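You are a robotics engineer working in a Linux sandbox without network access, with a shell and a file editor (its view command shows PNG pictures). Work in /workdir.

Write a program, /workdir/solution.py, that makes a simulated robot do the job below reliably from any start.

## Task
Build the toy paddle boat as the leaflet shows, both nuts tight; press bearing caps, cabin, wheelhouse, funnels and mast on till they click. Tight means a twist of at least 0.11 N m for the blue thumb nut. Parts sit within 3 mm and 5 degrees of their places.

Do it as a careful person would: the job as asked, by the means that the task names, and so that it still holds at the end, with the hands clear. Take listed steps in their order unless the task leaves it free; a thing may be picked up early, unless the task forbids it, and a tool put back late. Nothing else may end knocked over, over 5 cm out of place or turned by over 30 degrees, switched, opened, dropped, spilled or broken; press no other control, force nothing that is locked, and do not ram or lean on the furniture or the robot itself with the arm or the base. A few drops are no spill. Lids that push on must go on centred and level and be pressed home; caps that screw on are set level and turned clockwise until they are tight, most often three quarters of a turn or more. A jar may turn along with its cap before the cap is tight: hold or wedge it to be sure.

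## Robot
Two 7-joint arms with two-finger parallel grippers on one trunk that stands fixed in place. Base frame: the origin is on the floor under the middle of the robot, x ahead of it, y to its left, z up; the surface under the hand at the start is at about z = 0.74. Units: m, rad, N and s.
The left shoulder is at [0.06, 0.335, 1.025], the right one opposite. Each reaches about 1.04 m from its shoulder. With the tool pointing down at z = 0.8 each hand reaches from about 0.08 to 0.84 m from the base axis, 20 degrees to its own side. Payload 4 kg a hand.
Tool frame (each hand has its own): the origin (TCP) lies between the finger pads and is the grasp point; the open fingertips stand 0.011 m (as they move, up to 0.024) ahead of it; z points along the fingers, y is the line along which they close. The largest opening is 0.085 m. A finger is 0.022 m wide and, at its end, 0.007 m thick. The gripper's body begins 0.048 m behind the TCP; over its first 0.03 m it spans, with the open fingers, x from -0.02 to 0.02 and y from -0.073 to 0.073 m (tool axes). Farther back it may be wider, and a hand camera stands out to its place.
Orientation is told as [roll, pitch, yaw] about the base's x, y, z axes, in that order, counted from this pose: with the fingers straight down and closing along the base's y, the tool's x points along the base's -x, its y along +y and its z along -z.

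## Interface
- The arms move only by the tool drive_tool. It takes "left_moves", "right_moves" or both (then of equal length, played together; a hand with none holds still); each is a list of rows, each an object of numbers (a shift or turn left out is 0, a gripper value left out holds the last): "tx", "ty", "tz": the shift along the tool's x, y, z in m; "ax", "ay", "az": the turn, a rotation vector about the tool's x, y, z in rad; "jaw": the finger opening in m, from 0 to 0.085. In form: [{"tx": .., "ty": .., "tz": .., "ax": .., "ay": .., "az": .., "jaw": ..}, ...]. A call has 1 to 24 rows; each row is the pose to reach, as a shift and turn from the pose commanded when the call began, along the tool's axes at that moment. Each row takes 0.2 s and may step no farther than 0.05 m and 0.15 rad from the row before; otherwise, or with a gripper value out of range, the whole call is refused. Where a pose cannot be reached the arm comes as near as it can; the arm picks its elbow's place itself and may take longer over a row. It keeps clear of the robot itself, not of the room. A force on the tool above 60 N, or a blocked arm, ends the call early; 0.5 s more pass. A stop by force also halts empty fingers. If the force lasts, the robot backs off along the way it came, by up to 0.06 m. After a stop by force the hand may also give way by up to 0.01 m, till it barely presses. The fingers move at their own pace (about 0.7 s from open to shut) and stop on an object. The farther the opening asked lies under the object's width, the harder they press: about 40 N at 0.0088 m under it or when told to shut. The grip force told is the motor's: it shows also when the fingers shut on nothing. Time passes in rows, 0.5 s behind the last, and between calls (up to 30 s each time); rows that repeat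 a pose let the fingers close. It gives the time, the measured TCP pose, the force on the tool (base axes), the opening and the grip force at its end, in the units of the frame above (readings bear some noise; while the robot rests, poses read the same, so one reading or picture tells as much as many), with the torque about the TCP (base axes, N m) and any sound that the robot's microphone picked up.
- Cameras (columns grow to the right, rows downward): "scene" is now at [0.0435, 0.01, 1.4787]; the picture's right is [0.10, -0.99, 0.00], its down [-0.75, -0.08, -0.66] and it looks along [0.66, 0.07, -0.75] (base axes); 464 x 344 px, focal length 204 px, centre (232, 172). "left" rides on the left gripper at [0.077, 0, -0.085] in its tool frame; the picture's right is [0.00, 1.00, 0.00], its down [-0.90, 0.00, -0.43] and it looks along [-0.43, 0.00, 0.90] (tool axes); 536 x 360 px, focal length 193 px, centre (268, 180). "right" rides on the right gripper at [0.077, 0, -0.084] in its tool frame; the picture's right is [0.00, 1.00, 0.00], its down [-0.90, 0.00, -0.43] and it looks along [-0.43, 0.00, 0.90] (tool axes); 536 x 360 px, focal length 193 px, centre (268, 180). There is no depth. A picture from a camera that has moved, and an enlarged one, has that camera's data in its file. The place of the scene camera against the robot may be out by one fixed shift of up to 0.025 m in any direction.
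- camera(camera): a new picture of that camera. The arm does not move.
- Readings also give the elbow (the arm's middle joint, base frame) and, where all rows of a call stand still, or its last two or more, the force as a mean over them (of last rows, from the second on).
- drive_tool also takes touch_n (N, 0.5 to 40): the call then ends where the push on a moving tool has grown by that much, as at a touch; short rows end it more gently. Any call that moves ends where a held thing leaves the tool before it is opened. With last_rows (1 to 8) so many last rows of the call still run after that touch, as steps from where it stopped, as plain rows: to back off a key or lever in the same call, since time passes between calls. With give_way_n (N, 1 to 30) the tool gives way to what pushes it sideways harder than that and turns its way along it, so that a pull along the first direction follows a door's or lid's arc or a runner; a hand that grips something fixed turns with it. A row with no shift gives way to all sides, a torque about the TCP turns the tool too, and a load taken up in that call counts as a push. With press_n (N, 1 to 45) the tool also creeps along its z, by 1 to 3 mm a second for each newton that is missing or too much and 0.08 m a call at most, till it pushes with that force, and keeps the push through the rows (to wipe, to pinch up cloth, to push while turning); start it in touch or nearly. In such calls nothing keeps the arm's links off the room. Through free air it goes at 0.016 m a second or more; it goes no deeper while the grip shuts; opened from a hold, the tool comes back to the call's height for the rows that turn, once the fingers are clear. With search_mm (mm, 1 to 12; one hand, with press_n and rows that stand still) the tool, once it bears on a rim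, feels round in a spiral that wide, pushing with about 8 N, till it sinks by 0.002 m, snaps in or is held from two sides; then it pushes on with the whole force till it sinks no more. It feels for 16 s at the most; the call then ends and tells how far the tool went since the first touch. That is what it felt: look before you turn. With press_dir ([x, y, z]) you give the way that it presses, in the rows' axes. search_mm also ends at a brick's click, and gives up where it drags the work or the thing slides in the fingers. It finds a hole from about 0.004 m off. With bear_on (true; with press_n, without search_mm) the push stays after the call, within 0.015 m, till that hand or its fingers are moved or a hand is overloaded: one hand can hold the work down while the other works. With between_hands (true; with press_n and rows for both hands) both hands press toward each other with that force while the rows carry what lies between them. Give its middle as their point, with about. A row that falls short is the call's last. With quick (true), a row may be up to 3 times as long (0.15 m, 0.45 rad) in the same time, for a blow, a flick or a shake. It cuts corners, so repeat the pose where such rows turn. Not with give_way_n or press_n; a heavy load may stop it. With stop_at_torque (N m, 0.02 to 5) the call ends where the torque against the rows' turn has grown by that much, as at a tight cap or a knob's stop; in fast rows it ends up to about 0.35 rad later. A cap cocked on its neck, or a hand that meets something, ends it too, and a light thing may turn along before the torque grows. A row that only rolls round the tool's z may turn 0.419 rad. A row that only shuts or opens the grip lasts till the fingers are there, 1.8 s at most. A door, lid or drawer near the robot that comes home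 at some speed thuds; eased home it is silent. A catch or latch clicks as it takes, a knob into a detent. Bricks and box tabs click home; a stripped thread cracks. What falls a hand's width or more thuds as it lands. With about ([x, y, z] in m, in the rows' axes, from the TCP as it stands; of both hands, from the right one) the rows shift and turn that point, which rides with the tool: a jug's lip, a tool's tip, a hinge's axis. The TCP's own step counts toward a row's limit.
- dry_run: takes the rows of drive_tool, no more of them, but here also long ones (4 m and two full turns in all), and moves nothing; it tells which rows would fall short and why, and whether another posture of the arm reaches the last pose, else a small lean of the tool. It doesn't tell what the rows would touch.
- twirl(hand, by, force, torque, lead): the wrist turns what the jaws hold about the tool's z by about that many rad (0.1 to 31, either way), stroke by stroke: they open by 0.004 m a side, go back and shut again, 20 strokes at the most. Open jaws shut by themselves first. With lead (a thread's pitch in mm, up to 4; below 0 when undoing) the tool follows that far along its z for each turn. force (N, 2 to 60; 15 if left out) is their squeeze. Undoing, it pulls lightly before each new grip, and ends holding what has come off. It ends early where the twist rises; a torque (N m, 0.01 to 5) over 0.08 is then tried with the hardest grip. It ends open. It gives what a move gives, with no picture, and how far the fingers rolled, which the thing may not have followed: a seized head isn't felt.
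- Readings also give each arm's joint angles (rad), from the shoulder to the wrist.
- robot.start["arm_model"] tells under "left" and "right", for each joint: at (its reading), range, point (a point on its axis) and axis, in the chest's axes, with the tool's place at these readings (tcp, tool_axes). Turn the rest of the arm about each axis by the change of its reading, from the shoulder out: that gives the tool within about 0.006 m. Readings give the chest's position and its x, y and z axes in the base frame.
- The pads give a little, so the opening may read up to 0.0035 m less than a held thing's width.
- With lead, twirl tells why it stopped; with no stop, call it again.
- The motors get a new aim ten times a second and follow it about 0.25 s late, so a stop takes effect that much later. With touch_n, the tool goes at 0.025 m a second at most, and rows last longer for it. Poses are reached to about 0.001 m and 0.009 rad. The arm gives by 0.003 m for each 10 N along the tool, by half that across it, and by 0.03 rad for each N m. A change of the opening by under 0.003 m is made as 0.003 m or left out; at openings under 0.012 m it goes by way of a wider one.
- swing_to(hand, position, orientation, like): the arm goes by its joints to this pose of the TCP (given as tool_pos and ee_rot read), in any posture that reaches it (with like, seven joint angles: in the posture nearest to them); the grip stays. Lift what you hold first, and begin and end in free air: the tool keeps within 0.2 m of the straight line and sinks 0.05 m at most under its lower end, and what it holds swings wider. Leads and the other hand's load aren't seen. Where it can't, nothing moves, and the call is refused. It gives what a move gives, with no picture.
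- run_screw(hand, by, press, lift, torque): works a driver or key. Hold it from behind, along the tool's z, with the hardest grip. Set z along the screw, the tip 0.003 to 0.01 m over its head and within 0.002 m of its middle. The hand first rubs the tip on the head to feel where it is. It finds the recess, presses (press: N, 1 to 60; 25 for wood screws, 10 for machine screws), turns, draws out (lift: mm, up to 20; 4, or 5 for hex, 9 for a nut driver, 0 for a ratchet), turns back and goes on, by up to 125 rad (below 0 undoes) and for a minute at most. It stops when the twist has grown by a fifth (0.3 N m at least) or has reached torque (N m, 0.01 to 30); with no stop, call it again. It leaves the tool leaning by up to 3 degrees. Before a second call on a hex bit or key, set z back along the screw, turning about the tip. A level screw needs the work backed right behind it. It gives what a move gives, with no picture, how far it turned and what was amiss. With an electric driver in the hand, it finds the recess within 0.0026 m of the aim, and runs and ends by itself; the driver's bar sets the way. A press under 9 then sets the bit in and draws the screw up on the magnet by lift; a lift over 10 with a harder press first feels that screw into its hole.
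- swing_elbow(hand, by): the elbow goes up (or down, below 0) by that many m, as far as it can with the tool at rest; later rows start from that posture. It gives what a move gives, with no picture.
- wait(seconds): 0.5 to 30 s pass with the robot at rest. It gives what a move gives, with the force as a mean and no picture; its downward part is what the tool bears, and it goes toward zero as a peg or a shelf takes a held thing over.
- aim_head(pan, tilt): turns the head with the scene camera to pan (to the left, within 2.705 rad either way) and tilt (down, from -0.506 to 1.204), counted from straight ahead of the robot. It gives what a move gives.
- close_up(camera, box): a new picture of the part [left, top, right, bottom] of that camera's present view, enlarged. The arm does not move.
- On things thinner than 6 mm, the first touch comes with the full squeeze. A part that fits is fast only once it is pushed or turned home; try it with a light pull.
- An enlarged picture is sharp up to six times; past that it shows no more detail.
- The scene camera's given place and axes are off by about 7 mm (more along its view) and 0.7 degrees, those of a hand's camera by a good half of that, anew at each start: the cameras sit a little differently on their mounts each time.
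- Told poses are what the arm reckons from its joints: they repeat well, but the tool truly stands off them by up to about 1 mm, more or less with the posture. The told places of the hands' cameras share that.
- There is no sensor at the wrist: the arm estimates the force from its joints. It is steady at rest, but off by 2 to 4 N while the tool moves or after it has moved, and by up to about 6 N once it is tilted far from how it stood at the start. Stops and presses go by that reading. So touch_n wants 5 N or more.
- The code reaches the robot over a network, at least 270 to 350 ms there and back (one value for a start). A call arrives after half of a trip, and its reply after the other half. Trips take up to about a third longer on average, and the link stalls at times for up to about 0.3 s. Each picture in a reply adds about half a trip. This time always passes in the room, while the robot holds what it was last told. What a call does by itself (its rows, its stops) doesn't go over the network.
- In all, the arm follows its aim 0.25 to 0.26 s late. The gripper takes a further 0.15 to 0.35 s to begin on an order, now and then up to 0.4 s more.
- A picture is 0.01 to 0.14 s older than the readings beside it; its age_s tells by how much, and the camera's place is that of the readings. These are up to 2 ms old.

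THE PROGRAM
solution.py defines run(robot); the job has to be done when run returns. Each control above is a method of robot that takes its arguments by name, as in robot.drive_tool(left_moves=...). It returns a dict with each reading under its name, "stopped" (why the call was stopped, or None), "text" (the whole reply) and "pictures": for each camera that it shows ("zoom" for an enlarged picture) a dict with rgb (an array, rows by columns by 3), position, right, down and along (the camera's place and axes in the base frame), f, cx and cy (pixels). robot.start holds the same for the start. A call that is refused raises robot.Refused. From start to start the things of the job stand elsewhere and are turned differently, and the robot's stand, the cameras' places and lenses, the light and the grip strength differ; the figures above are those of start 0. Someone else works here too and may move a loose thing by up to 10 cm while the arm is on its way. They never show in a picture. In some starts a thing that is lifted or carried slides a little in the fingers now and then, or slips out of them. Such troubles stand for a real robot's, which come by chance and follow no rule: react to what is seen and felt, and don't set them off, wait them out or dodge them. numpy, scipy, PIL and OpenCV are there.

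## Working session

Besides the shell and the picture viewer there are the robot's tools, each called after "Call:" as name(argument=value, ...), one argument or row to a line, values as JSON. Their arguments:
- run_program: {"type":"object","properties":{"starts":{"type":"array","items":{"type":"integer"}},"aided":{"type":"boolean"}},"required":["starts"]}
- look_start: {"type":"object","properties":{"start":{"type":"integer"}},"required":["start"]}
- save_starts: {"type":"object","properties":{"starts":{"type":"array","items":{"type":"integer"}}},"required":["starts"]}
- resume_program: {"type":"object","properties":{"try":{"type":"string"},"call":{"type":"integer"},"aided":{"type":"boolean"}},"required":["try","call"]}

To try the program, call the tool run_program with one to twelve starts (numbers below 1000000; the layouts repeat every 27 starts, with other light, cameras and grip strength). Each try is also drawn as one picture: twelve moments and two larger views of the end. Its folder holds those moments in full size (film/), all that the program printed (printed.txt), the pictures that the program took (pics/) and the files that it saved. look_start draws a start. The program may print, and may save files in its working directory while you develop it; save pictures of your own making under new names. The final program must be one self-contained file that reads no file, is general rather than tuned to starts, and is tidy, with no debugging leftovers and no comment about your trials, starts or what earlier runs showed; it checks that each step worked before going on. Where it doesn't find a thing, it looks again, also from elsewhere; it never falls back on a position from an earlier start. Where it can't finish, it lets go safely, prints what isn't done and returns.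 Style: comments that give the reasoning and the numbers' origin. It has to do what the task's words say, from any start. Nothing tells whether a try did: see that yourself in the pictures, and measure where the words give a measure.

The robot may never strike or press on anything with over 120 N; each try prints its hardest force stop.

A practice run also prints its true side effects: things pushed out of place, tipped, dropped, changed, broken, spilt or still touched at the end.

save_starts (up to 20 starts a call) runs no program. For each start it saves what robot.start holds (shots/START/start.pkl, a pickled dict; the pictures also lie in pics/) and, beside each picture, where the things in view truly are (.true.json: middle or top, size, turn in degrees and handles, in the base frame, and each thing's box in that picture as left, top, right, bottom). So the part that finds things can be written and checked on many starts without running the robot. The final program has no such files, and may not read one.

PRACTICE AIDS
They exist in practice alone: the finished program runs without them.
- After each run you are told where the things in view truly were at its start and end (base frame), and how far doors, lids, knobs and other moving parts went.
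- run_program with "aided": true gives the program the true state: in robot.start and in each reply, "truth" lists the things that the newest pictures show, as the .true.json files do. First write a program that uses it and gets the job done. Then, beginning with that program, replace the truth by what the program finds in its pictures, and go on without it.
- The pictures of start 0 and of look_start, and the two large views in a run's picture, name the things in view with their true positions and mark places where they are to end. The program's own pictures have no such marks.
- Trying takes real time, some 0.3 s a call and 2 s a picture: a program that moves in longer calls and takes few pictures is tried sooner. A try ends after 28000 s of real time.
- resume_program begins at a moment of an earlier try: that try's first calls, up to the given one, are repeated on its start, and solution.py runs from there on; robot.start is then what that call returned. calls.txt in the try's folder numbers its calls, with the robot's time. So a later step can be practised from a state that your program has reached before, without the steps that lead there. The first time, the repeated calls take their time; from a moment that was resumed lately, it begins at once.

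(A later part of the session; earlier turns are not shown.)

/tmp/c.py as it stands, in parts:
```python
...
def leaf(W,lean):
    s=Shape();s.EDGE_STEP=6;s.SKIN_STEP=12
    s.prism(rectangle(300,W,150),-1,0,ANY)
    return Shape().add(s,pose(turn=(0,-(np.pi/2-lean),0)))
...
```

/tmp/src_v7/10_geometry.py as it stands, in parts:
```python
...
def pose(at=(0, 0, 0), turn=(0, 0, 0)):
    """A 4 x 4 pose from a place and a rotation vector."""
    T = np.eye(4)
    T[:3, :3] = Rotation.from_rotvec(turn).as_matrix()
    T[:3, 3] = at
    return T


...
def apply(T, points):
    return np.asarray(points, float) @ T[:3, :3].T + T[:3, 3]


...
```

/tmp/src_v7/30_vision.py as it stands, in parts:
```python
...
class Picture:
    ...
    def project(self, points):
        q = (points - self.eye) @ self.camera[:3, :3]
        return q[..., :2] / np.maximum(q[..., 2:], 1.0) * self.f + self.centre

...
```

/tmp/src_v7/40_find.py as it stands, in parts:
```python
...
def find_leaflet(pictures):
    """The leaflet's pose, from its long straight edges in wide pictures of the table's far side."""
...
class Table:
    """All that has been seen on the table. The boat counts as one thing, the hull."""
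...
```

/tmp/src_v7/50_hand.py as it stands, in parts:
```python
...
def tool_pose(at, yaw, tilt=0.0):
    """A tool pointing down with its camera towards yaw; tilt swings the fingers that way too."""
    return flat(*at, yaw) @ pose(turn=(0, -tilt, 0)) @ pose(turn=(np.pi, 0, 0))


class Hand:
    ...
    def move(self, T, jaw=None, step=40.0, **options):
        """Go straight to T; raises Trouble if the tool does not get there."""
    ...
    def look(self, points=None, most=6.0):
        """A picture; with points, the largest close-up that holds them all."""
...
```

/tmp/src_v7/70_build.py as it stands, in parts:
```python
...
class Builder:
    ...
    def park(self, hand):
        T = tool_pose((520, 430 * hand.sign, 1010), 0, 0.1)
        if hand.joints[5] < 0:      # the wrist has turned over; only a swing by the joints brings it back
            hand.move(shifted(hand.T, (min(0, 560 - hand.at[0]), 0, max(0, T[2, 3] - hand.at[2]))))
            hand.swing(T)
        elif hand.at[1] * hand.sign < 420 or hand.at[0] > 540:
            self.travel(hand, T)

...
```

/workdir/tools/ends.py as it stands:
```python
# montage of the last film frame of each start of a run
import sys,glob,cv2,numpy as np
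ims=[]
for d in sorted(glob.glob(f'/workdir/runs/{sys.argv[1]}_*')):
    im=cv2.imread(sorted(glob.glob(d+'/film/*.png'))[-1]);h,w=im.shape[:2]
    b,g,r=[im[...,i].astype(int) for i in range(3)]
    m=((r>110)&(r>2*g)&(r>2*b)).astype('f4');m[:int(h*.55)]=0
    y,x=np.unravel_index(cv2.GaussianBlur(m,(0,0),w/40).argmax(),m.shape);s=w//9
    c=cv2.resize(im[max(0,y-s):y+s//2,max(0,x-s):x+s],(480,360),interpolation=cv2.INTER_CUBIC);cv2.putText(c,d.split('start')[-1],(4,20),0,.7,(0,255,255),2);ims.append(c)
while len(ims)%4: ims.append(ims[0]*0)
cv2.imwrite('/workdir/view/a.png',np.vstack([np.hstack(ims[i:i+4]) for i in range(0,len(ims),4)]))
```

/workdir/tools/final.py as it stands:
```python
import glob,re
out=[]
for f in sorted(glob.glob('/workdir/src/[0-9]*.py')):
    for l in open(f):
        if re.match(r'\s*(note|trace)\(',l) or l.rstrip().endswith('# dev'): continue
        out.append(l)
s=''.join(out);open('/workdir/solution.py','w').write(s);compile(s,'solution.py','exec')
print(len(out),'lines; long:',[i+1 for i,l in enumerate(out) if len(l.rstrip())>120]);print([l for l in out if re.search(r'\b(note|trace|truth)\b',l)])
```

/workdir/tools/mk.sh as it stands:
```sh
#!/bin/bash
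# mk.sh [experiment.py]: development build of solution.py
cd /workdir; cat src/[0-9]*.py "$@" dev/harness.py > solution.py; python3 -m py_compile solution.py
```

View /workdir/view/a.png

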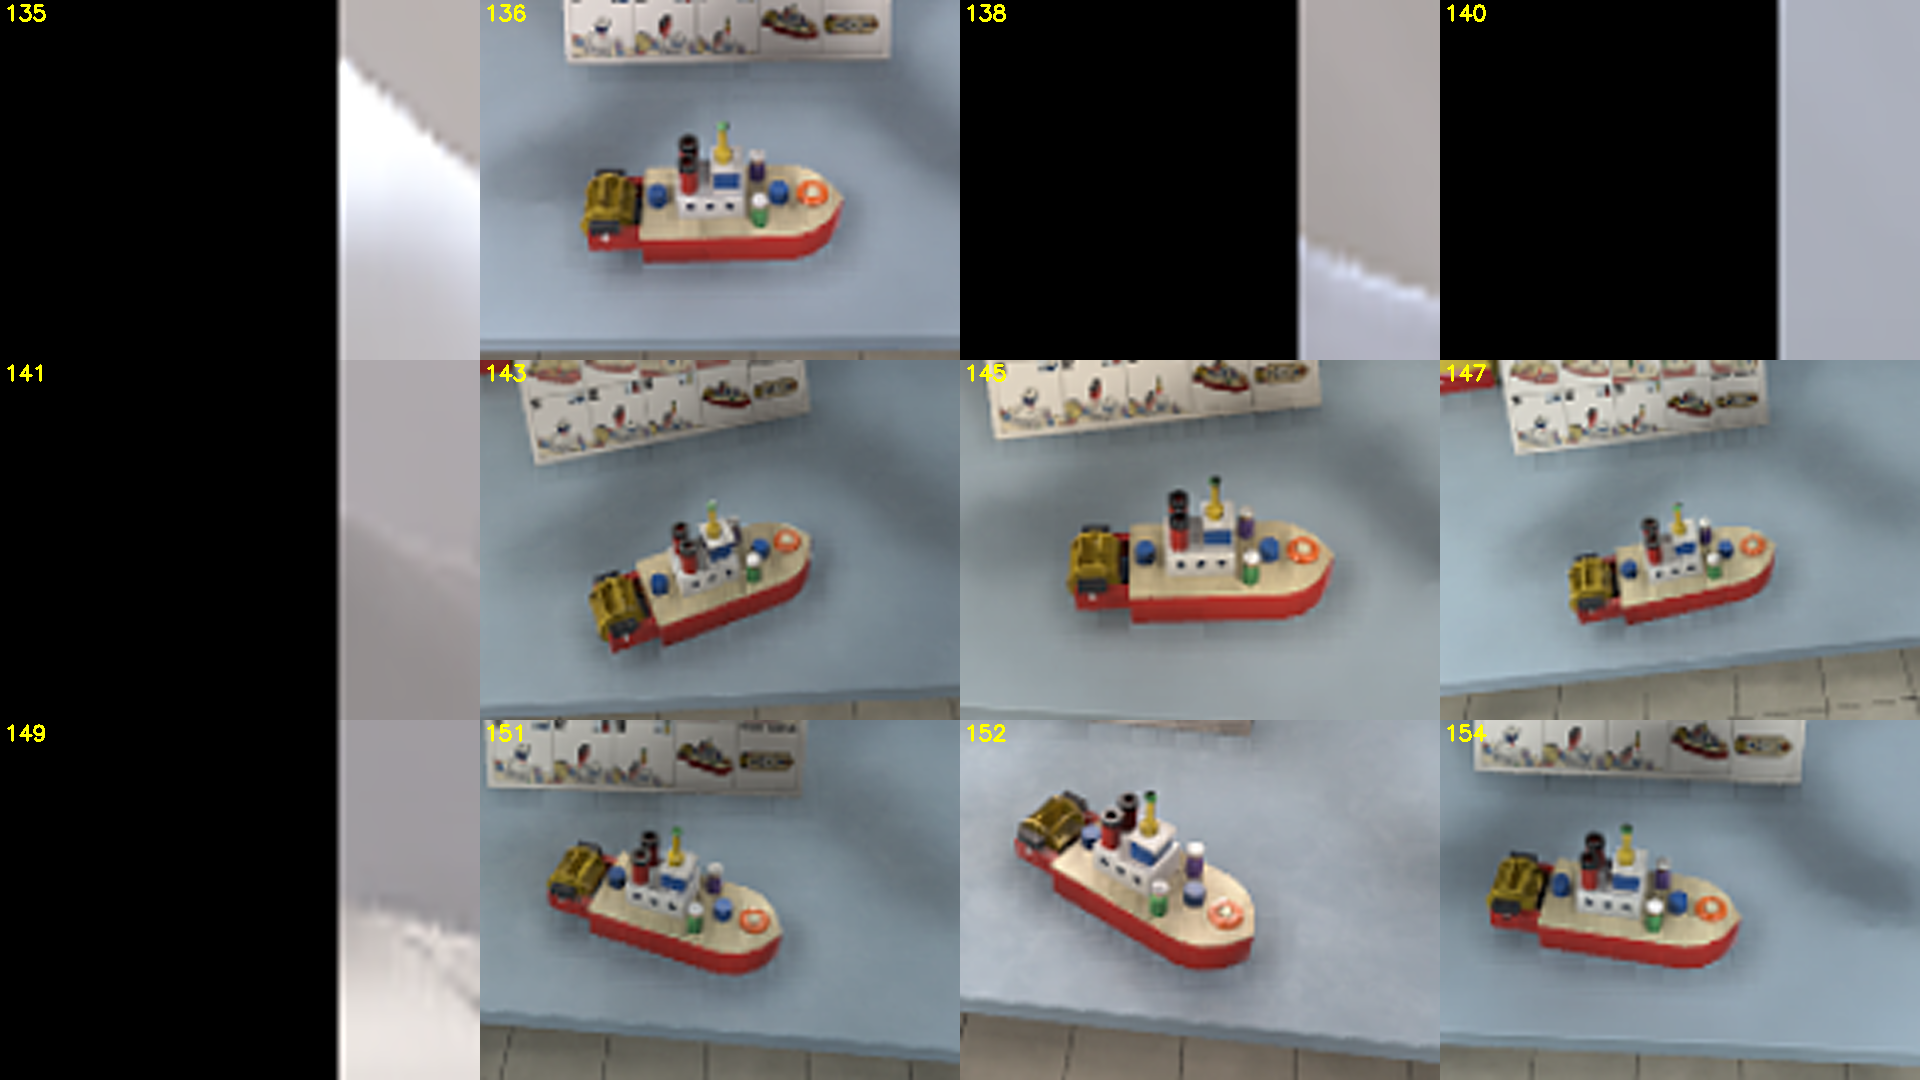

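```bash
cd /workdir; sed -i 's/m\[:int(h\*.55)\]=0/m[:int(h*.47)]=0/' tools/ends.py; python3 tools/ends.py 033; cp view/a.png view/c.png; python3 - <<'EOF'
import json,glob
for f in sorted(glob.glob('/workdir/runs/033_start145/pics/*.json'))[:14]: 
    j=json.load(open(f));print(f.split('/')[-1],{k:j[k] for k in j if k in('f','position','focal')}or list(j))
EOF
ls pics | head; ls shots | head -30
```

```text
000_left.json {'position': [0.4086, 0.2404, 1.0772], 'f': 193.4}
000_right.json {'position': [0.4091, -0.2415, 1.1597], 'f': 193.4}
000_scene.json {'position': [0.0558, 0.0063, 1.4978], 'f': 228.4}
004_zoom.json {'position': [0.7203, 0.2577, 1.1404], 'f': 386.8}
006_zoom.json {'position': [0.7203, 0.2577, 1.1405], 'f': 740.5}
007_zoom.json {'position': [0.7203, 0.2577, 1.1405], 'f': 733.0}
010_zoom.json {'position': [0.7205, 0.2587, 1.1405], 'f': 856.8}
012_left.json {'position': [0.7205, 0.2587, 1.1405], 'f': 193.4}
016_zoom.json {'position': [0.7201, -0.2603, 1.1428], 'f': 386.8}
018_zoom.json {'position': [0.7201, -0.2603, 1.1427], 'f': 809.7}
019_zoom.json {'position': [0.7201, -0.2603, 1.1428], 'f': 816.3}
022_zoom.json {'position': [0.7201, -0.2603, 1.1428], 'f': 934.0}
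024_right.json {'position': [0.72, -0.2592, 1.1427], 'f': 193.4}
030_left.json {'position': [0.6491, 0.3292, 1.2101], 'f': 193.4}
0
1
10
11
12
13
14
15
16
17
18
19
2
3
4
5
6
7
8
9
```

View /workdir/view/c.png

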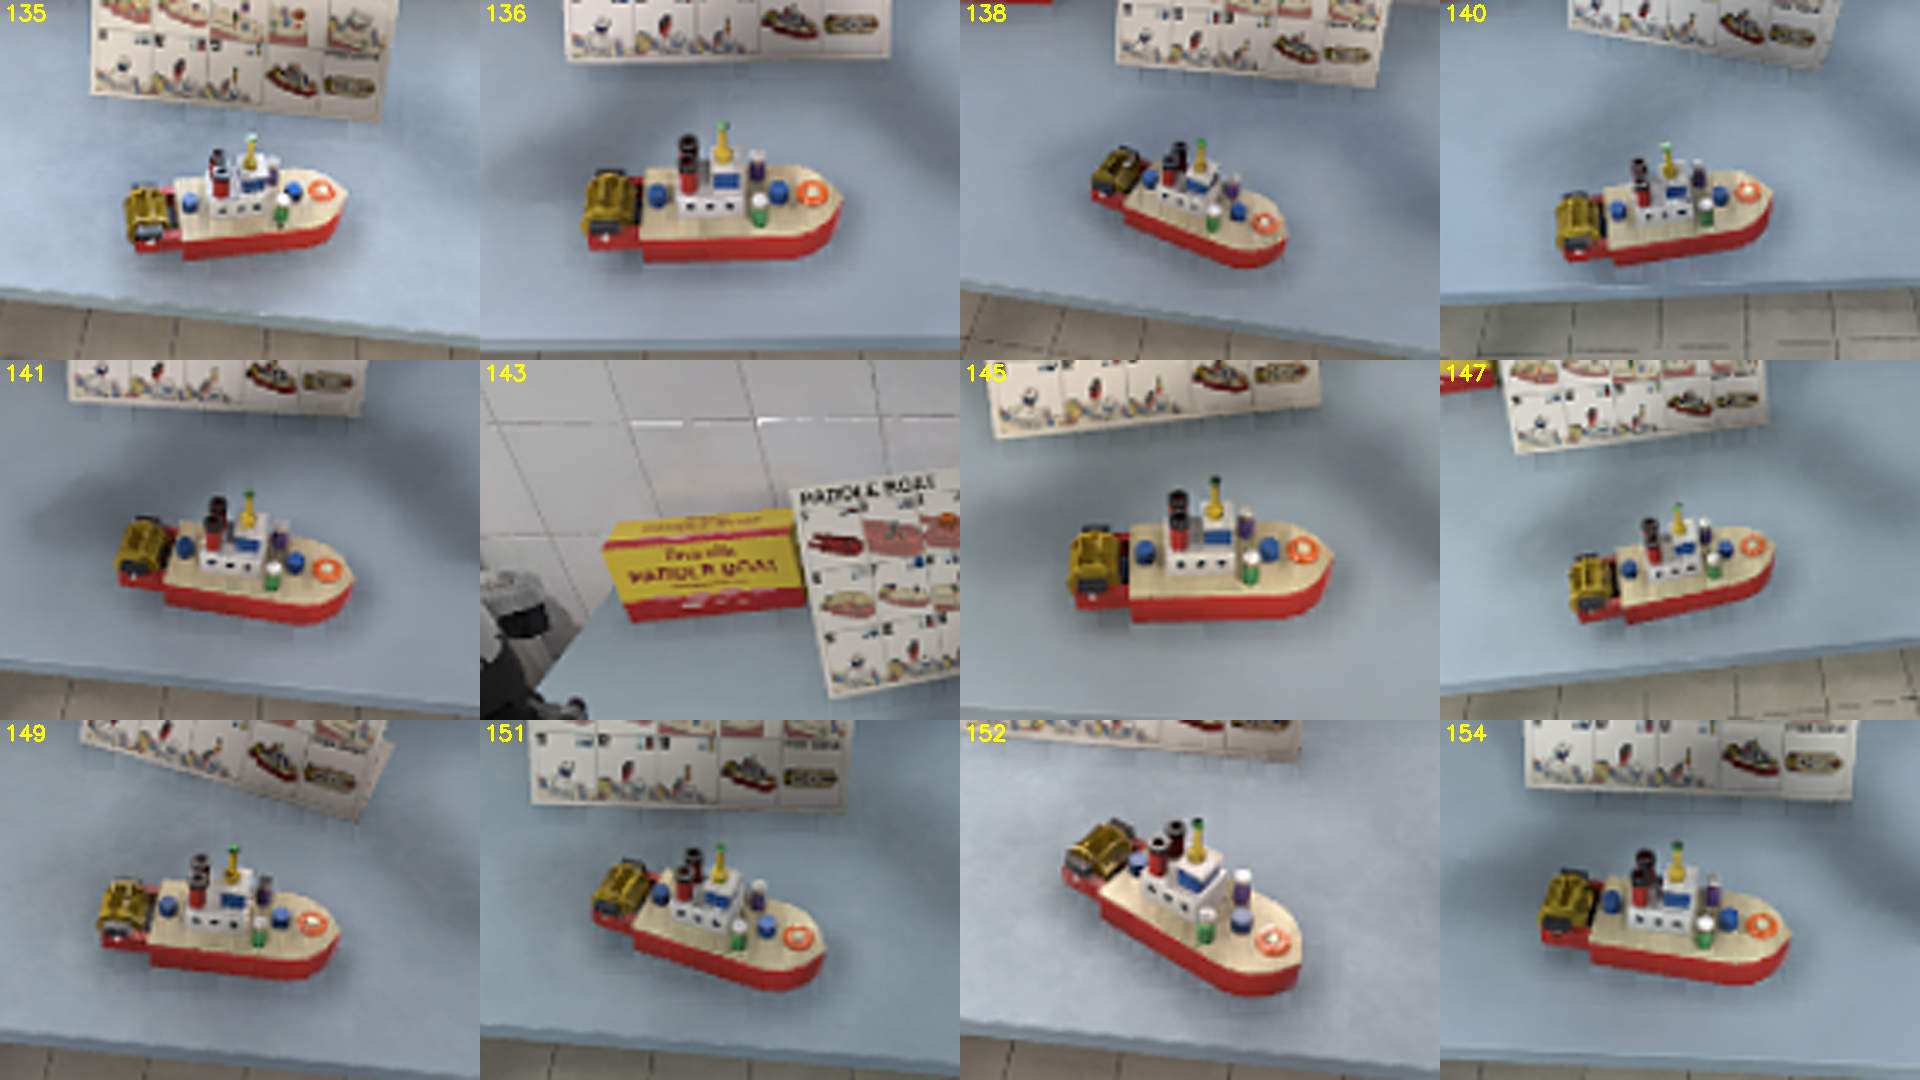

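```bash
cd /workdir; cat > dev/leaf.py <<'EOF'
def run(robot):
    b=Builder(robot);views=[]
    for hand in b.hands:
        hand.move(tool_pose((700, 260 * hand.sign, 1030), 0, 0.55), jaw=85);views.append(hand.look())
    L=find_leaflet(views);b.table=Table(L);l,r=b.hands;b.park(r)
    l.move(tool_pose((600, L[1,3], 1000), 0, 1.0))
    S=L@pose(turn=(0, 0.48 - np.pi / 2, 0))
    out=np.zeros((900,1260,3),'u1');v,u=np.mgrid[:900,:1260];P=apply(S,np.stack([300-v/3,210-u/3,0*u],-1))
    for i in range(2):
        for j in range(2):
            sl=np.s_[450*i:450*i+450,630*j:630*j+630];p=l.look(P[sl][::50,::50].reshape(-1,3)*1.0+0)
            p=l.look(P[sl][[0,0,-1,-1],[0,-1,0,-1]])
            out[sl]=cv2.remap(p.rgb,p.project(P[sl]).astype('f4'),None,cv2.INTER_CUBIC).clip(0,255)
    cv2.imwrite('leaf.png',out[...,::-1])
EOF
sed -i 's/;p=l.look(P\[sl\]\[::50,::50\].reshape(-1,3)\*1.0+0)//' dev/leaf.py; tools/mk.sh dev/leaf.py
```

```text
(no output)
```

Call:
run_program(
  starts=[0,1,2,3,4,5,7,9,11,13,16,17],
  aided=true,
)

```text
start 0: the program ran to its end; ended at 26 s after 12 calls; force stops 0; side effects: none; picture: runs/034_start0/film.png
truly, at the start (base frame, m): red boat hull middle [0.728, 0.087, 0.767], turned -74.0 degrees; steel ballast weight middle [0.59, 0.256, 0.75], turned -108.0 degrees; steel ballast weight middle [0.573, 0.33, 0.75], turned -107.0 degrees; orange float block middle [0.675, 0.457, 0.754], turned -58.0 degrees; yellow paddle wheel middle [0.668, 0.304, 0.766], turned -80.0 degrees; cream deck middle [0.87, -0.263, 0.747], turned -92.0 degrees; green sailor middle [0.626, -0.22, 0.758], turned -110.0 degrees; purple sailor middle [0.586, -0.188, 0.758], turned -70.0 degrees; orange life ring middle [0.582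, -0.018, 0.745], turned -80.0 degrees; black bearing cap middle [0.649, 0.393, 0.746], turned -65.0 degrees; black bearing cap middle [0.704, 0.387, 0.746], turned -87.0 degrees; blue thumb nut middle [0.723, -0.087, 0.749], turned -63.0 degrees; blue thumb nut middle [0.689, -0.226, 0.749], turned -72.0 degrees; white cabin middle [0.798, 0.317, 0.761], turned -76.0 degrees; blue wheelhouse middle [0.789, 0.444, 0.757], turned -106.0 degrees; red funnel middle [0.767, -0.162, 0.759], turned -72.0 degrees
truly, at the end (base frame, m): red boat hull middle [0.728, 0.087, 0.767], turned -74.0 degrees; steel ballast weight middle [0.59, 0.256, 0.75], turned -108.0 degrees; steel ballast weight middle [0.573, 0.33, 0.75], turned -107.0 degrees; orange float block middle [0.675, 0.457, 0.754], turned -58.0 degrees; yellow paddle wheel middle [0.668, 0.304, 0.766], turned -80.0 degrees; cream deck middle [0.87, -0.263, 0.747], turned -92.0 degrees; green sailor middle [0.626, -0.22, 0.758], turned -110.0 degrees; purple sailor middle [0.586, -0.188, 0.758], turned -70.0 degrees; orange life ring middle [0.582, -0.018, 0.745], turned -80.0 degrees; black bearing cap middle [0.649, 0.393, 0.746], turned -65.0 degrees; black bearing cap middle [0.704, 0.387, 0.746], turned -87.0 degrees; blue thumb nut middle [0.723, -0.087, 0.749], turned -63.0 degrees; blue thumb nut middle [0.689, -0.226, 0.749], turned -72.0 degrees; white cabin middle [0.798, 0.317, 0.761], turned -76.0 degrees; blue wheelhouse middle [0.789, 0.444, 0.757], turned -106.0 degrees; red funnel middle [0.767, -0.162, 0.759], turned -72.0 degrees

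start 1: the program ran to its end; ended at 26 s after 12 calls; force stops 0; side effects: none; picture: runs/034_start1/film.png
truly, at the start (base frame, m): red boat hull middle [0.71, 0.067, 0.767], turned -114.0 degrees; steel ballast weight middle [0.573, 0.233, 0.75], turned -85.0 degrees; steel ballast weight middle [0.579, 0.319, 0.75], turned -113.0 degrees; orange float block middle [0.631, 0.367, 0.754], turned -100.0 degrees; yellow paddle wheel middle [0.741, 0.287, 0.766], turned -103.0 degrees; cream deck middle [0.799, -0.234, 0.747], turned -101.0 degrees; green sailor middle [0.662, -0.143, 0.758], turned -84.0 degrees; purple sailor middle [0.701, -0.273, 0.758], turned -96.0 degrees; orange life ring middle [0.572, -0.03, 0.745], turned -68.0 degrees; black bearing cap middle [0.67, 0.272, 0.746], turned -102.0 degrees; blue thumb nut middle [0.704, -0.125, 0.749], turned -76.0 degrees; blue thumb nut middle [0.67, -0.184, 0.749], turned -115.0 degrees; white cabin middle [0.856, 0.288, 0.761], turned -97.0 degrees; blue wheelhouse middle [0.778, 0.395, 0.757], turned -101.0 degrees; red funnel middle [0.645, -0.28, 0.759], turned -86.0 degrees; red funnel middle [0.681, -0.328, 0.759], turned -88.0 degrees
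truly, at the end (base frame, m): red boat hull middle [0.71, 0.067, 0.767], turned -114.0 degrees; steel ballast weight middle [0.573, 0.233, 0.75], turned -85.0 degrees; steel ballast weight middle [0.579, 0.319, 0.75], turned -113.0 degrees; orange float block middle [0.631, 0.367, 0.754], turned -100.0 degrees; yellow paddle wheel middle [0.741, 0.287, 0.766], turned -103.0 degrees; cream deck middle [0.799, -0.234, 0.747], turned -101.0 degrees; green sailor middle [0.662, -0.143, 0.758], turned -84.0 degrees; purple sailor middle [0.701, -0.273, 0.758], turned -96.0 degrees; orange life ring middle [0.572, -0.03, 0.745], turned -68.0 degrees; black bearing cap middle [0.698, 0.407, 0.746], turned -86.0 degrees; black bearing cap middle [0.67, 0.272, 0.746], turned -102.0 degrees; blue thumb nut middle [0.704, -0.125, 0.749], turned -76.0 degrees; blue thumb nut middle [0.67, -0.184, 0.749], turned -115.0 degrees; white cabin middle [0.856, 0.288, 0.761], turned -97.0 degrees; blue wheelhouse middle [0.778, 0.395, 0.757], turned -101.0 degrees; red funnel middle [0.645, -0.28, 0.759], turned -86.0 degrees

start 2: the program ran to its end; ended at 26 s after 12 calls; force stops 0; side effects: none; picture: runs/034_start2/film.png
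truly, at the start (base frame, m): red boat hull middle [0.67, 0.065, 0.767], turned -103.0 degrees; steel ballast weight middle [0.592, 0.254, 0.75], turned -86.0 degrees; steel ballast weight middle [0.643, 0.347, 0.75], turned -86.0 degrees; orange float block middle [0.583, 0.412, 0.754], turned -80.0 degrees; yellow paddle wheel middle [0.676, 0.274, 0.766], turned -83.0 degrees; cream deck middle [0.799, -0.216, 0.747], turned -104.0 degrees; green sailor middle [0.567, -0.202, 0.758], turned -99.0 degrees; purple sailor middle [0.55, -0.276, 0.758], turned -98.0 degrees; orange life ring middle [0.582, -0.151, 0.745], turned -82.0 degrees; black bearing cap middle [0.663, 0.424, 0.746], turned -83.0 degrees; black bearing cap middle [0.713, 0.357, 0.746], turned -77.0 degrees; blue thumb nut middle [0.687, -0.139, 0.749], turned -72.0 degrees; blue thumb nut middle [0.698, -0.181, 0.749], turned -107.0 degrees; white cabin middle [0.796, 0.266, 0.761], turned -103.0 degrees; blue wheelhouse middle [0.836, 0.415, 0.757], turned -144.0 degrees; red funnel middle [0.647, -0.278, 0.759], turned -62.0 degrees
truly, at the end (base frame, m): red boat hull middle [0.67, 0.065, 0.767], turned -103.0 degrees; steel ballast weight middle [0.592, 0.254, 0.75], turned -86.0 degrees; steel ballast weight middle [0.643, 0.347, 0.75], turned -86.0 degrees; orange float block middle [0.583, 0.412, 0.754], turned -80.0 degrees; yellow paddle wheel middle [0.676, 0.274, 0.766], turned -83.0 degrees; cream deck middle [0.799, -0.216, 0.747], turned -104.0 degrees; green sailor middle [0.567, -0.202, 0.758], turned -99.0 degrees; purple sailor middle [0.55, -0.276, 0.758], turned -98.0 degrees; orange life ring middle [0.582, -0.151, 0.745], turned -82.0 degrees; black bearing cap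 middle [0.713, 0.357, 0.746], turned -77.0 degrees; blue thumb nut middle [0.687, -0.139, 0.749], turned -72.0 degrees; blue thumb nut middle [0.698, -0.181, 0.749], turned -107.0 degrees; white cabin middle [0.796, 0.266, 0.761], turned -103.0 degrees; blue wheelhouse middle [0.836, 0.415, 0.757], turned -144.0 degrees; red funnel middle [0.647, -0.278, 0.759], turned -62.0 degrees; red funnel middle [0.737, -0.356, 0.759], turned -86.0 degrees

start 3: the program ran to its end; ended at 26 s after 12 calls; force stops 0; side effects: none; picture: runs/034_start3/film.png
truly, at the start (base frame, m): red boat hull middle [0.699, 0.085, 0.767], turned -79.0 degrees; steel ballast weight middle [0.558, 0.145, 0.75], turned -74.0 degrees; steel ballast weight middle [0.596, 0.228, 0.75], turned -88.0 degrees; orange float block middle [0.576, 0.415, 0.754], turned -109.0 degrees; yellow paddle wheel middle [0.717, 0.287, 0.766], turned -86.0 degrees; cream deck middle [0.821, -0.189, 0.747], turned -96.0 degrees; green sailor middle [0.719, -0.24, 0.758], turned -126.0 degrees; purple sailor middle [0.636, -0.183, 0.758], turned -89.0 degrees; orange life ring middle [0.591, -0.101, 0.745], turned -124.0 degrees; black bearing cap middle [0.726, 0.357, 0.746], turned -68.0 degrees; blue thumb nut middle [0.714, -0.148, 0.749], turned -92.0 degrees; blue thumb nut middle [0.673, -0.145, 0.749], turned -93.0 degrees; white cabin middle [0.812, 0.315, 0.761], turned -108.0 degrees; red funnel middle [0.655, -0.223, 0.759], turned -88.0 degrees; red funnel middle [0.764, -0.343, 0.759], turned -53.0 degrees; yellow mast middle [0.568, -0.305, 0.763], turned -103.0 degrees
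truly, at the end (base frame, m): red boat hull middle [0.699, 0.085, 0.767], turned -79.0 degrees; steel ballast weight middle [0.558, 0.145, 0.75], turned -74.0 degrees; steel ballast weight middle [0.596, 0.228, 0.75], turned -88.0 degrees; orange float block middle [0.576, 0.415, 0.754], turned -109.0 degrees; yellow paddle wheel middle [0.717, 0.287, 0.766], turned -86.0 degrees; cream deck middle [0.821, -0.189, 0.747], turned -96.0 degrees; green sailor middle [0.719, -0.24, 0.758], turned -126.0 degrees; purple sailor middle [0.636, -0.183, 0.758], turned -89.0 degrees; orange life ring middle [0.591, -0.101, 0.745], turned -124.0 degrees; black bearing cap middle [0.688, 0.422, 0.746], turned -90.0 degrees; black bearing cap middle [0.726, 0.357, 0.746], turned -68.0 degrees; blue thumb nut middle [0.714, -0.148, 0.749], turned -92.0 degrees; blue thumb nut middle [0.673, -0.145, 0.749], turned -93.0 degrees; white cabin middle [0.812, 0.315, 0.761], turned -108.0 degrees; blue wheelhouse middle [0.751, 0.448, 0.757], turned -97.0 degrees; red funnel middle [0.655, -0.223, 0.759], turned -88.0 degrees

start 4: the program ran to its end; ended at 27 s after 12 calls; force stops 0; side effects: none; picture: runs/034_start4/film.png
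truly, at the start (base frame, m): red boat hull middle [0.746, 0.077, 0.767], turned -112.0 degrees; steel ballast weight middle [0.581, 0.218, 0.75], turned -96.0 degrees; steel ballast weight middle [0.566, 0.279, 0.75], turned -107.0 degrees; orange float block middle [0.699, 0.464, 0.754], turned -72.0 degrees; yellow paddle wheel middle [0.661, 0.291, 0.766], turned -57.0 degrees; cream deck middle [0.803, -0.276, 0.747], turned -87.0 degrees; green sailor middle [0.608, -0.18, 0.758], turned -121.0 degrees; purple sailor middle [0.568, -0.209, 0.758], turned -106.0 degrees; orange life ring middle [0.642, -0.11, 0.745], turned -96.0 degrees; black bearing cap middle [0.665, 0.391, 0.746], turned -96.0 degrees; black bearing cap middle [0.762, 0.432, 0.746], turned -88.0 degrees; blue thumb nut middle [0.709, -0.146, 0.749], turned -128.0 degrees; blue thumb nut middle [0.694, -0.217, 0.749], turned -65.0 degrees; white cabin middle [0.845, 0.285, 0.761], turned -98.0 degrees; blue wheelhouse middle [0.764, 0.327, 0.757], turned -81.0 degrees; red funnel middle [0.656, -0.283, 0.759], turned -89.0 degrees
truly, at the end (base frame, m): red boat hull middle [0.746, 0.077, 0.767], turned -112.0 degrees; steel ballast weight middle [0.581, 0.218, 0.75], turned -96.0 degrees; steel ballast weight middle [0.566, 0.279, 0.75], turned -107.0 degrees; orange float block middle [0.699, 0.464, 0.754], turned -72.0 degrees; yellow paddle wheel middle [0.661, 0.291, 0.766], turned -57.0 degrees; cream deck middle [0.803, -0.276, 0.747], turned -87.0 degrees; green sailor middle [0.608, -0.18, 0.758], turned -121.0 degrees; purple sailor middle [0.568, -0.209, 0.758], turned -106.0 degrees; orange life ring middle [0.642, -0.11, 0.745], turned -96.0 degrees; black bearing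 cap middle [0.665, 0.391, 0.746], turned -96.0 degrees; black bearing cap middle [0.762, 0.432, 0.746], turned -88.0 degrees; blue thumb nut middle [0.709, -0.146, 0.749], turned -128.0 degrees; blue thumb nut middle [0.694, -0.217, 0.749], turned -65.0 degrees; white cabin middle [0.845, 0.285, 0.761], turned -98.0 degrees; blue wheelhouse middle [0.764, 0.327, 0.757], turned -81.0 degrees; red funnel middle [0.656, -0.283, 0.759], turned -89.0 degrees

start 5: the program ran to its end; ended at 27 s after 12 calls; force stops 0; side effects: none; picture: runs/034_start5/film.png
truly, at the start (base frame, m): red boat hull middle [0.699, 0.088, 0.767], turned -63.0 degrees; steel ballast weight middle [0.563, 0.276, 0.75], turned -118.0 degrees; steel ballast weight middle [0.602, 0.348, 0.75], turned -90.0 degrees; orange float block middle [0.584, 0.451, 0.754], turned -96.0 degrees; yellow paddle wheel middle [0.681, 0.282, 0.766], turned -99.0 degrees; cream deck middle [0.786, -0.208, 0.747], turned -97.0 degrees; green sailor middle [0.553, -0.13, 0.758], turned -74.0 degrees; purple sailor middle [0.679, -0.15, 0.758], turned -92.0 degrees; orange life ring middle [0.633, -0.142, 0.745], turned -99.0 degrees; black bearing cap middle [0.666, 0.409, 0.746], turned -88.0 degrees; black bearing cap middle [0.746, 0.408, 0.746], turned -75.0 degrees; blue thumb nut middle [0.657, -0.089, 0.749], turned -84.0 degrees; blue thumb nut middle [0.678, -0.193, 0.749], turned -98.0 degrees; white cabin middle [0.802, 0.318, 0.761], turned -48.0 degrees; blue wheelhouse middle [0.896, 0.377, 0.757], turned -72.0 degrees; red funnel middle [0.673, -0.249, 0.759], turned -113.0 degrees
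truly, at the end (base frame, m): red boat hull middle [0.699, 0.088, 0.767], turned -63.0 degrees; steel ballast weight middle [0.563, 0.276, 0.75], turned -118.0 degrees; steel ballast weight middle [0.602, 0.348, 0.75], turned -90.0 degrees; yellow paddle wheel middle [0.681, 0.282, 0.766], turned -99.0 degrees; cream deck middle [0.786, -0.208, 0.747], turned -97.0 degrees; green sailor middle [0.553, -0.13, 0.758], turned -74.0 degrees; purple sailor middle [0.679, -0.15, 0.758], turned -92.0 degrees; orange life ring middle [0.633, -0.142, 0.745], turned -99.0 degrees; black bearing cap middle [0.746, 0.408, 0.746], turned -75.0 degrees; blue thumb nut middle [0.657, -0.089, 0.749], turned -84.0 degrees; blue thumb nut middle [0.678, -0.193, 0.749], turned -98.0 degrees; white cabin middle [0.802, 0.318, 0.761], turned -48.0 degrees; blue wheelhouse middle [0.896, 0.377, 0.757], turned -72.0 degrees; red funnel middle [0.673, -0.249, 0.759], turned -113.0 degrees; red funnel middle [0.687, -0.346, 0.759], turned -125.0 degrees; yellow mast middle [0.601, -0.312, 0.763], turned -120.0 degrees

start 7: the program ran to its end; ended at 27 s after 12 calls; force stops 0; side effects: none; picture: runs/034_start7/film.png
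truly, at the start (base frame, m): red boat hull middle [0.744, 0.06, 0.767], turned -82.0 degrees; steel ballast weight middle [0.561, 0.22, 0.75], turned -59.0 degrees; steel ballast weight middle [0.567, 0.315, 0.75], turned -57.0 degrees; orange float block middle [0.615, 0.441, 0.754], turned -109.0 degrees; yellow paddle wheel middle [0.683, 0.258, 0.766], turned -76.0 degrees; cream deck middle [0.819, -0.26, 0.747], turned -87.0 degrees; green sailor middle [0.697, -0.197, 0.758], turned -87.0 degrees; purple sailor middle [0.61, -0.179, 0.758], turned -100.0 degrees; orange life ring middle [0.637, -0.078, 0.745], turned -103.0 degrees; black bearing cap middle [0.722, 0.434, 0.746], turned -84.0 degrees; black bearing cap middle [0.644, 0.336, 0.746], turned -88.0 degrees; blue thumb nut middle [0.605, -0.007, 0.749], turned -57.0 degrees; blue thumb nut middle [0.585, -0.082, 0.749], turned -87.0 degrees; white cabin middle [0.794, 0.3, 0.761], turned -72.0 degrees; blue wheelhouse middle [0.848, 0.399, 0.757], turned -74.0 degrees; red funnel middle [0.694, -0.248, 0.759], turned -97.0 degrees
truly, at the end (base frame, m): red boat hull middle [0.744, 0.06, 0.767], turned -82.0 degrees; steel ballast weight middle [0.561, 0.22, 0.75], turned -59.0 degrees; steel ballast weight middle [0.567, 0.315, 0.75], turned -57.0 degrees; yellow paddle wheel middle [0.683, 0.258, 0.766], turned -76.0 degrees; cream deck middle [0.819, -0.26, 0.747], turned -87.0 degrees; green sailor middle [0.697, -0.197, 0.758], turned -87.0 degrees; purple sailor middle [0.61, -0.179, 0.758], turned -100.0 degrees; orange life ring middle [0.637, -0.078, 0.745], turned -103.0 degrees; black bearing cap middle [0.722, 0.434, 0.746], turned -84.0 degrees; black bearing cap middle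 [0.644, 0.336, 0.746], turned -88.0 degrees; blue thumb nut middle [0.605, -0.007, 0.749], turned -57.0 degrees; blue thumb nut middle [0.585, -0.082, 0.749], turned -87.0 degrees; white cabin middle [0.794, 0.3, 0.761], turned -72.0 degrees; blue wheelhouse middle [0.848, 0.399, 0.757], turned -74.0 degrees; red funnel middle [0.694, -0.248, 0.759], turned -97.0 degrees; red funnel middle [0.658, -0.354, 0.759], turned -62.0 degrees

start 9: the program ran to its end; ended at 26 s after 12 calls; force stops 0; side effects: none; picture: runs/034_start9/film.png
truly, at the start (base frame, m): red boat hull middle [0.694, 0.063, 0.767], turned -78.0 degrees; steel ballast weight middle [0.695, 0.338, 0.75], turned -89.0 degrees; steel ballast weight middle [0.564, 0.258, 0.75], turned -117.0 degrees; orange float block middle [0.621, 0.466, 0.754], turned -52.0 degrees; yellow paddle wheel middle [0.77, 0.283, 0.766], turned -107.0 degrees; cream deck middle [0.802, -0.213, 0.747], turned -81.0 degrees; green sailor middle [0.568, -0.203, 0.758], turned -65.0 degrees; purple sailor middle [0.708, -0.28, 0.758], turned -108.0 degrees; orange life ring middle [0.624, -0.159, 0.745], turned -105.0 degrees; black bearing cap middle [0.649, 0.335, 0.746], turned -77.0 degrees; black bearing cap middle [0.853, 0.345, 0.746], turned -112.0 degrees; blue thumb nut middle [0.695, -0.125, 0.749], turned -77.0 degrees; blue thumb nut middle [0.689, -0.171, 0.749], turned -72.0 degrees; white cabin middle [0.834, 0.185, 0.761], turned -75.0 degrees; blue wheelhouse middle [0.791, 0.384, 0.757], turned -84.0 degrees; red funnel middle [0.656, -0.237, 0.759], turned -86.0 degrees
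truly, at the end (base frame, m): red boat hull middle [0.694, 0.063, 0.767], turned -78.0 degrees; steel ballast weight middle [0.695, 0.338, 0.75], turned -89.0 degrees; steel ballast weight middle [0.564, 0.258, 0.75], turned -117.0 degrees; orange float block middle [0.621, 0.466, 0.754], turned -52.0 degrees; yellow paddle wheel middle [0.77, 0.283, 0.766], turned -107.0 degrees; cream deck middle [0.802, -0.213, 0.747], turned -81.0 degrees; green sailor middle [0.568, -0.203, 0.758], turned -65.0 degrees; purple sailor middle [0.708, -0.28, 0.758], turned -108.0 degrees; orange life ring middle [0.624, -0.159, 0.745], turned -105.0 degrees; black bearing cap middle [0.649, 0.335, 0.746], turned -77.0 degrees; black bearing cap middle [0.853, 0.345, 0.746], turned -112.0 degrees; blue thumb nut middle [0.695, -0.125, 0.749], turned -77.0 degrees; blue thumb nut middle [0.689, -0.171, 0.749], turned -72.0 degrees; white cabin middle [0.834, 0.185, 0.761], turned -75.0 degrees; blue wheelhouse middle [0.791, 0.384, 0.757], turned -84.0 degrees; red funnel middle [0.656, -0.237, 0.759], turned -86.0 degrees

start 11: the program ran to its end; ended at 26 s after 12 calls; force stops 0; side effects: none; picture: runs/034_start11/film.png
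truly, at the start (base frame, m): red boat hull middle [0.698, 0.057, 0.767], turned -116.0 degrees; steel ballast weight middle [0.607, 0.241, 0.75], turned -86.0 degrees; steel ballast weight middle [0.626, 0.353, 0.75], turned -90.0 degrees; orange float block middle [0.707, 0.461, 0.754], turned -67.0 degrees; yellow paddle wheel middle [0.736, 0.296, 0.766], turned -98.0 degrees; cream deck middle [0.809, -0.242, 0.747], turned -92.0 degrees; green sailor middle [0.59, -0.207, 0.758], turned -106.0 degrees; purple sailor middle [0.711, -0.258, 0.758], turned -83.0 degrees; orange life ring middle [0.593, -0.162, 0.745], turned -90.0 degrees; black bearing cap middle [0.584, 0.363, 0.746], turned -55.0 degrees; black bearing cap middle [0.855, 0.401, 0.746], turned -116.0 degrees; blue thumb nut middle [0.701, -0.142, 0.749], turned -108.0 degrees; blue thumb nut middle [0.711, -0.219, 0.749], turned -100.0 degrees; white cabin middle [0.856, 0.241, 0.761], turned -59.0 degrees; blue wheelhouse middle [0.872, 0.349, 0.757], turned -97.0 degrees; red funnel middle [0.658, -0.174, 0.759], turned -119.0 degrees
truly, at the end (base frame, m): red boat hull middle [0.698, 0.057, 0.767], turned -116.0 degrees; steel ballast weight middle [0.607, 0.241, 0.75], turned -86.0 degrees; steel ballast weight middle [0.626, 0.353, 0.75], turned -90.0 degrees; orange float block middle [0.707, 0.461, 0.754], turned -67.0 degrees; yellow paddle wheel middle [0.736, 0.296, 0.766], turned -98.0 degrees; cream deck middle [0.809, -0.242, 0.747], turned -92.0 degrees; green sailor middle [0.59, -0.207, 0.758], turned -106.0 degrees; purple sailor middle [0.711, -0.258, 0.758], turned -83.0 degrees; orange life ring middle [0.593, -0.162, 0.745], turned -90.0 degrees; black bearing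 cap middle [0.584, 0.363, 0.746], turned -55.0 degrees; black bearing cap middle [0.855, 0.401, 0.746], turned -116.0 degrees; blue thumb nut middle [0.701, -0.142, 0.749], turned -108.0 degrees; blue thumb nut middle [0.711, -0.219, 0.749], turned -100.0 degrees; white cabin middle [0.856, 0.241, 0.761], turned -59.0 degrees; blue wheelhouse middle [0.872, 0.349, 0.757], turned -97.0 degrees; red funnel middle [0.658, -0.174, 0.759], turned -119.0 degrees

start 13: the program ran to its end; ended at 27 s after 12 calls; force stops 0; side effects: none; picture: runs/034_start13/film.png
truly, at the start (base frame, m): red boat hull middle [0.719, 0.082, 0.767], turned -97.0 degrees; steel ballast weight middle [0.568, 0.181, 0.75], turned -106.0 degrees; steel ballast weight middle [0.614, 0.284, 0.75], turned -122.0 degrees; orange float block middle [0.655, 0.46, 0.754], turned -100.0 degrees; yellow paddle wheel middle [0.727, 0.282, 0.766], turned -94.0 degrees; cream deck middle [0.811, -0.238, 0.747], turned -84.0 degrees; green sailor middle [0.589, -0.216, 0.758], turned -92.0 degrees; purple sailor middle [0.584, -0.26, 0.758], turned -109.0 degrees; orange life ring middle [0.564, -0.137, 0.745], turned -84.0 degrees; black bearing cap middle [0.672, 0.387, 0.746], turned -89.0 degrees; black bearing cap middle [0.606, 0.343, 0.746], turned -57.0 degrees; blue thumb nut middle [0.71, -0.124, 0.749], turned -99.0 degrees; blue thumb nut middle [0.651, -0.212, 0.749], turned -85.0 degrees; white cabin middle [0.826, 0.328, 0.761], turned -91.0 degrees; blue wheelhouse middle [0.795, 0.441, 0.757], turned -120.0 degrees; red funnel middle [0.721, -0.257, 0.759], turned -57.0 degrees
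truly, at the end (base frame, m): red boat hull middle [0.719, 0.082, 0.767], turned -97.0 degrees; steel ballast weight middle [0.568, 0.181, 0.75], turned -106.0 degrees; steel ballast weight middle [0.614, 0.284, 0.75], turned -122.0 degrees; orange float block middle [0.655, 0.46, 0.754], turned -100.0 degrees; yellow paddle wheel middle [0.727, 0.282, 0.766], turned -94.0 degrees; cream deck middle [0.811, -0.238, 0.747], turned -84.0 degrees; green sailor middle [0.589, -0.216, 0.758], turned -92.0 degrees; purple sailor middle [0.584, -0.26, 0.758], turned -109.0 degrees; orange life ring middle [0.564, -0.137, 0.745], turned -84.0 degrees; black bearing cap middle [0.672, 0.387, 0.746], turned -89.0 degrees; black bearing cap middle [0.606, 0.343, 0.746], turned -57.0 degrees; blue thumb nut middle [0.71, -0.124, 0.749], turned -99.0 degrees; blue thumb nut middle [0.651, -0.212, 0.749], turned -85.0 degrees; white cabin middle [0.826, 0.328, 0.761], turned -91.0 degrees; blue wheelhouse middle [0.795, 0.441, 0.757], turned -120.0 degrees; red funnel middle [0.721, -0.257, 0.759], turned -57.0 degrees

start 16: the program ran to its end; ended at 25 s after 12 calls; force stops 0; side effects: none; picture: runs/034_start16/film.png
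truly, at the start (base frame, m): red boat hull middle [0.681, 0.073, 0.767], turned -105.0 degrees; steel ballast weight middle [0.615, 0.257, 0.75], turned -64.0 degrees; steel ballast weight middle [0.613, 0.34, 0.75], turned -86.0 degrees; orange float block middle [0.594, 0.411, 0.754], turned -80.0 degrees; yellow paddle wheel middle [0.719, 0.311, 0.766], turned -90.0 degrees; cream deck middle [0.885, -0.269, 0.747], turned -56.0 degrees; green sailor middle [0.708, -0.204, 0.758], turned -87.0 degrees; purple sailor middle [0.739, -0.134, 0.758], turned -125.0 degrees; orange life ring middle [0.583, -0.158, 0.745], turned -126.0 degrees; black bearing cap middle [0.652, 0.377, 0.746], turned -98.0 degrees; blue thumb nut middle [0.672, -0.154, 0.749], turned -116.0 degrees; blue thumb nut middle [0.814, -0.07, 0.749], turned -79.0 degrees; white cabin middle [0.813, 0.294, 0.761], turned -73.0 degrees; blue wheelhouse middle [0.699, 0.436, 0.757], turned -94.0 degrees; red funnel middle [0.709, -0.264, 0.759], turned -71.0 degrees; red funnel middle [0.654, -0.282, 0.759], turned -128.0 degrees
truly, at the end (base frame, m): red boat hull middle [0.681, 0.073, 0.767], turned -105.0 degrees; steel ballast weight middle [0.615, 0.257, 0.75], turned -64.0 degrees; steel ballast weight middle [0.613, 0.34, 0.75], turned -86.0 degrees; orange float block middle [0.594, 0.411, 0.754], turned -80.0 degrees; yellow paddle wheel middle [0.719, 0.311, 0.766], turned -90.0 degrees; cream deck middle [0.885, -0.269, 0.747], turned -56.0 degrees; green sailor middle [0.708, -0.204, 0.758], turned -87.0 degrees; purple sailor middle [0.739, -0.134, 0.758], turned -125.0 degrees; orange life ring middle [0.583, -0.158, 0.745], turned -126.0 degrees; black bearing cap middle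 [0.772, 0.409, 0.746], turned -67.0 degrees; black bearing cap middle [0.652, 0.377, 0.746], turned -98.0 degrees; blue thumb nut middle [0.672, -0.154, 0.749], turned -116.0 degrees; blue thumb nut middle [0.814, -0.07, 0.749], turned -79.0 degrees; white cabin middle [0.813, 0.294, 0.761], turned -73.0 degrees; blue wheelhouse middle [0.699, 0.436, 0.757], turned -94.0 degrees; red funnel middle [0.709, -0.264, 0.759], turned -71.0 degrees

start 17: the program ran to its end; ended at 27 s after 12 calls; force stops 0; side effects: none; picture: runs/034_start17/film.png
truly, at the start (base frame, m): red boat hull middle [0.694, 0.085, 0.767], turned -118.0 degrees; steel ballast weight middle [0.586, 0.278, 0.75], turned -59.0 degrees; steel ballast weight middle [0.617, 0.332, 0.75], turned -97.0 degrees; orange float block middle [0.614, 0.463, 0.754], turned -98.0 degrees; yellow paddle wheel middle [0.748, 0.312, 0.766], turned -81.0 degrees; cream deck middle [0.855, -0.232, 0.747], turned -94.0 degrees; green sailor middle [0.59, -0.192, 0.758], turned -97.0 degrees; purple sailor middle [0.569, -0.271, 0.758], turned -97.0 degrees; orange life ring middle [0.68, -0.141, 0.745], turned -107.0 degrees; black bearing cap middle [0.622, 0.397, 0.746], turned -59.0 degrees; black bearing cap middle [0.819, 0.268, 0.746], turned -105.0 degrees; blue thumb nut middle [0.735, -0.087, 0.749], turned -77.0 degrees; blue thumb nut middle [0.774, -0.204, 0.749], turned -97.0 degrees; white cabin middle [0.882, 0.249, 0.761], turned -95.0 degrees; blue wheelhouse middle [0.717, 0.439, 0.757], turned -88.0 degrees; red funnel middle [0.697, -0.261, 0.759], turned -69.0 degrees
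truly, at the end (base frame, m): red boat hull middle [0.694, 0.085, 0.767], turned -118.0 degrees; steel ballast weight middle [0.586, 0.278, 0.75], turned -59.0 degrees; steel ballast weight middle [0.617, 0.332, 0.75], turned -97.0 degrees; yellow paddle wheel middle [0.748, 0.312, 0.766], turned -81.0 degrees; cream deck middle [0.855, -0.232, 0.747], turned -94.0 degrees; green sailor middle [0.59, -0.192, 0.758], turned -97.0 degrees; purple sailor middle [0.569, -0.271, 0.758], turned -97.0 degrees; orange life ring middle [0.68, -0.141, 0.745], turned -107.0 degrees; black bearing cap middle [0.622, 0.397, 0.746], turned -59.0 degrees; black bearing cap middle [0.819, 0.268, 0.746], turned -105.0 degrees; blue thumb nut middle [0.735, -0.087, 0.749], turned -77.0 degrees; blue thumb nut middle [0.774, -0.204, 0.749], turned -97.0 degrees; white cabin middle [0.882, 0.249, 0.761], turned -95.0 degrees; blue wheelhouse middle [0.717, 0.439, 0.757], turned -88.0 degrees; red funnel middle [0.697, -0.261, 0.759], turned -69.0 degrees; red funnel middle [0.66, -0.308, 0.759], turned -115.0 degrees
```

```bash
cd /workdir; python3 tools/final.py; python3 - <<'EOF'
import cv2,glob,numpy as np
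ims=[]
for f in sorted(glob.glob('/workdir/runs/034_*/leaf.png')):
    im=cv2.imread(f);c=cv2.resize(im,None,fx=.38,fy=.38,interpolation=cv2.INTER_AREA);cv2.putText(c,f.split('start')[-1][:2],(380,20),0,.7,(0,0,255),2);ims.append(c)
cv2.imwrite('/workdir/view/a.png',np.vstack([np.hstack(ims[i:i+4]) for i in range(0,12,4)]))
EOF
```

```text
2016 lines; long: []
[]
```

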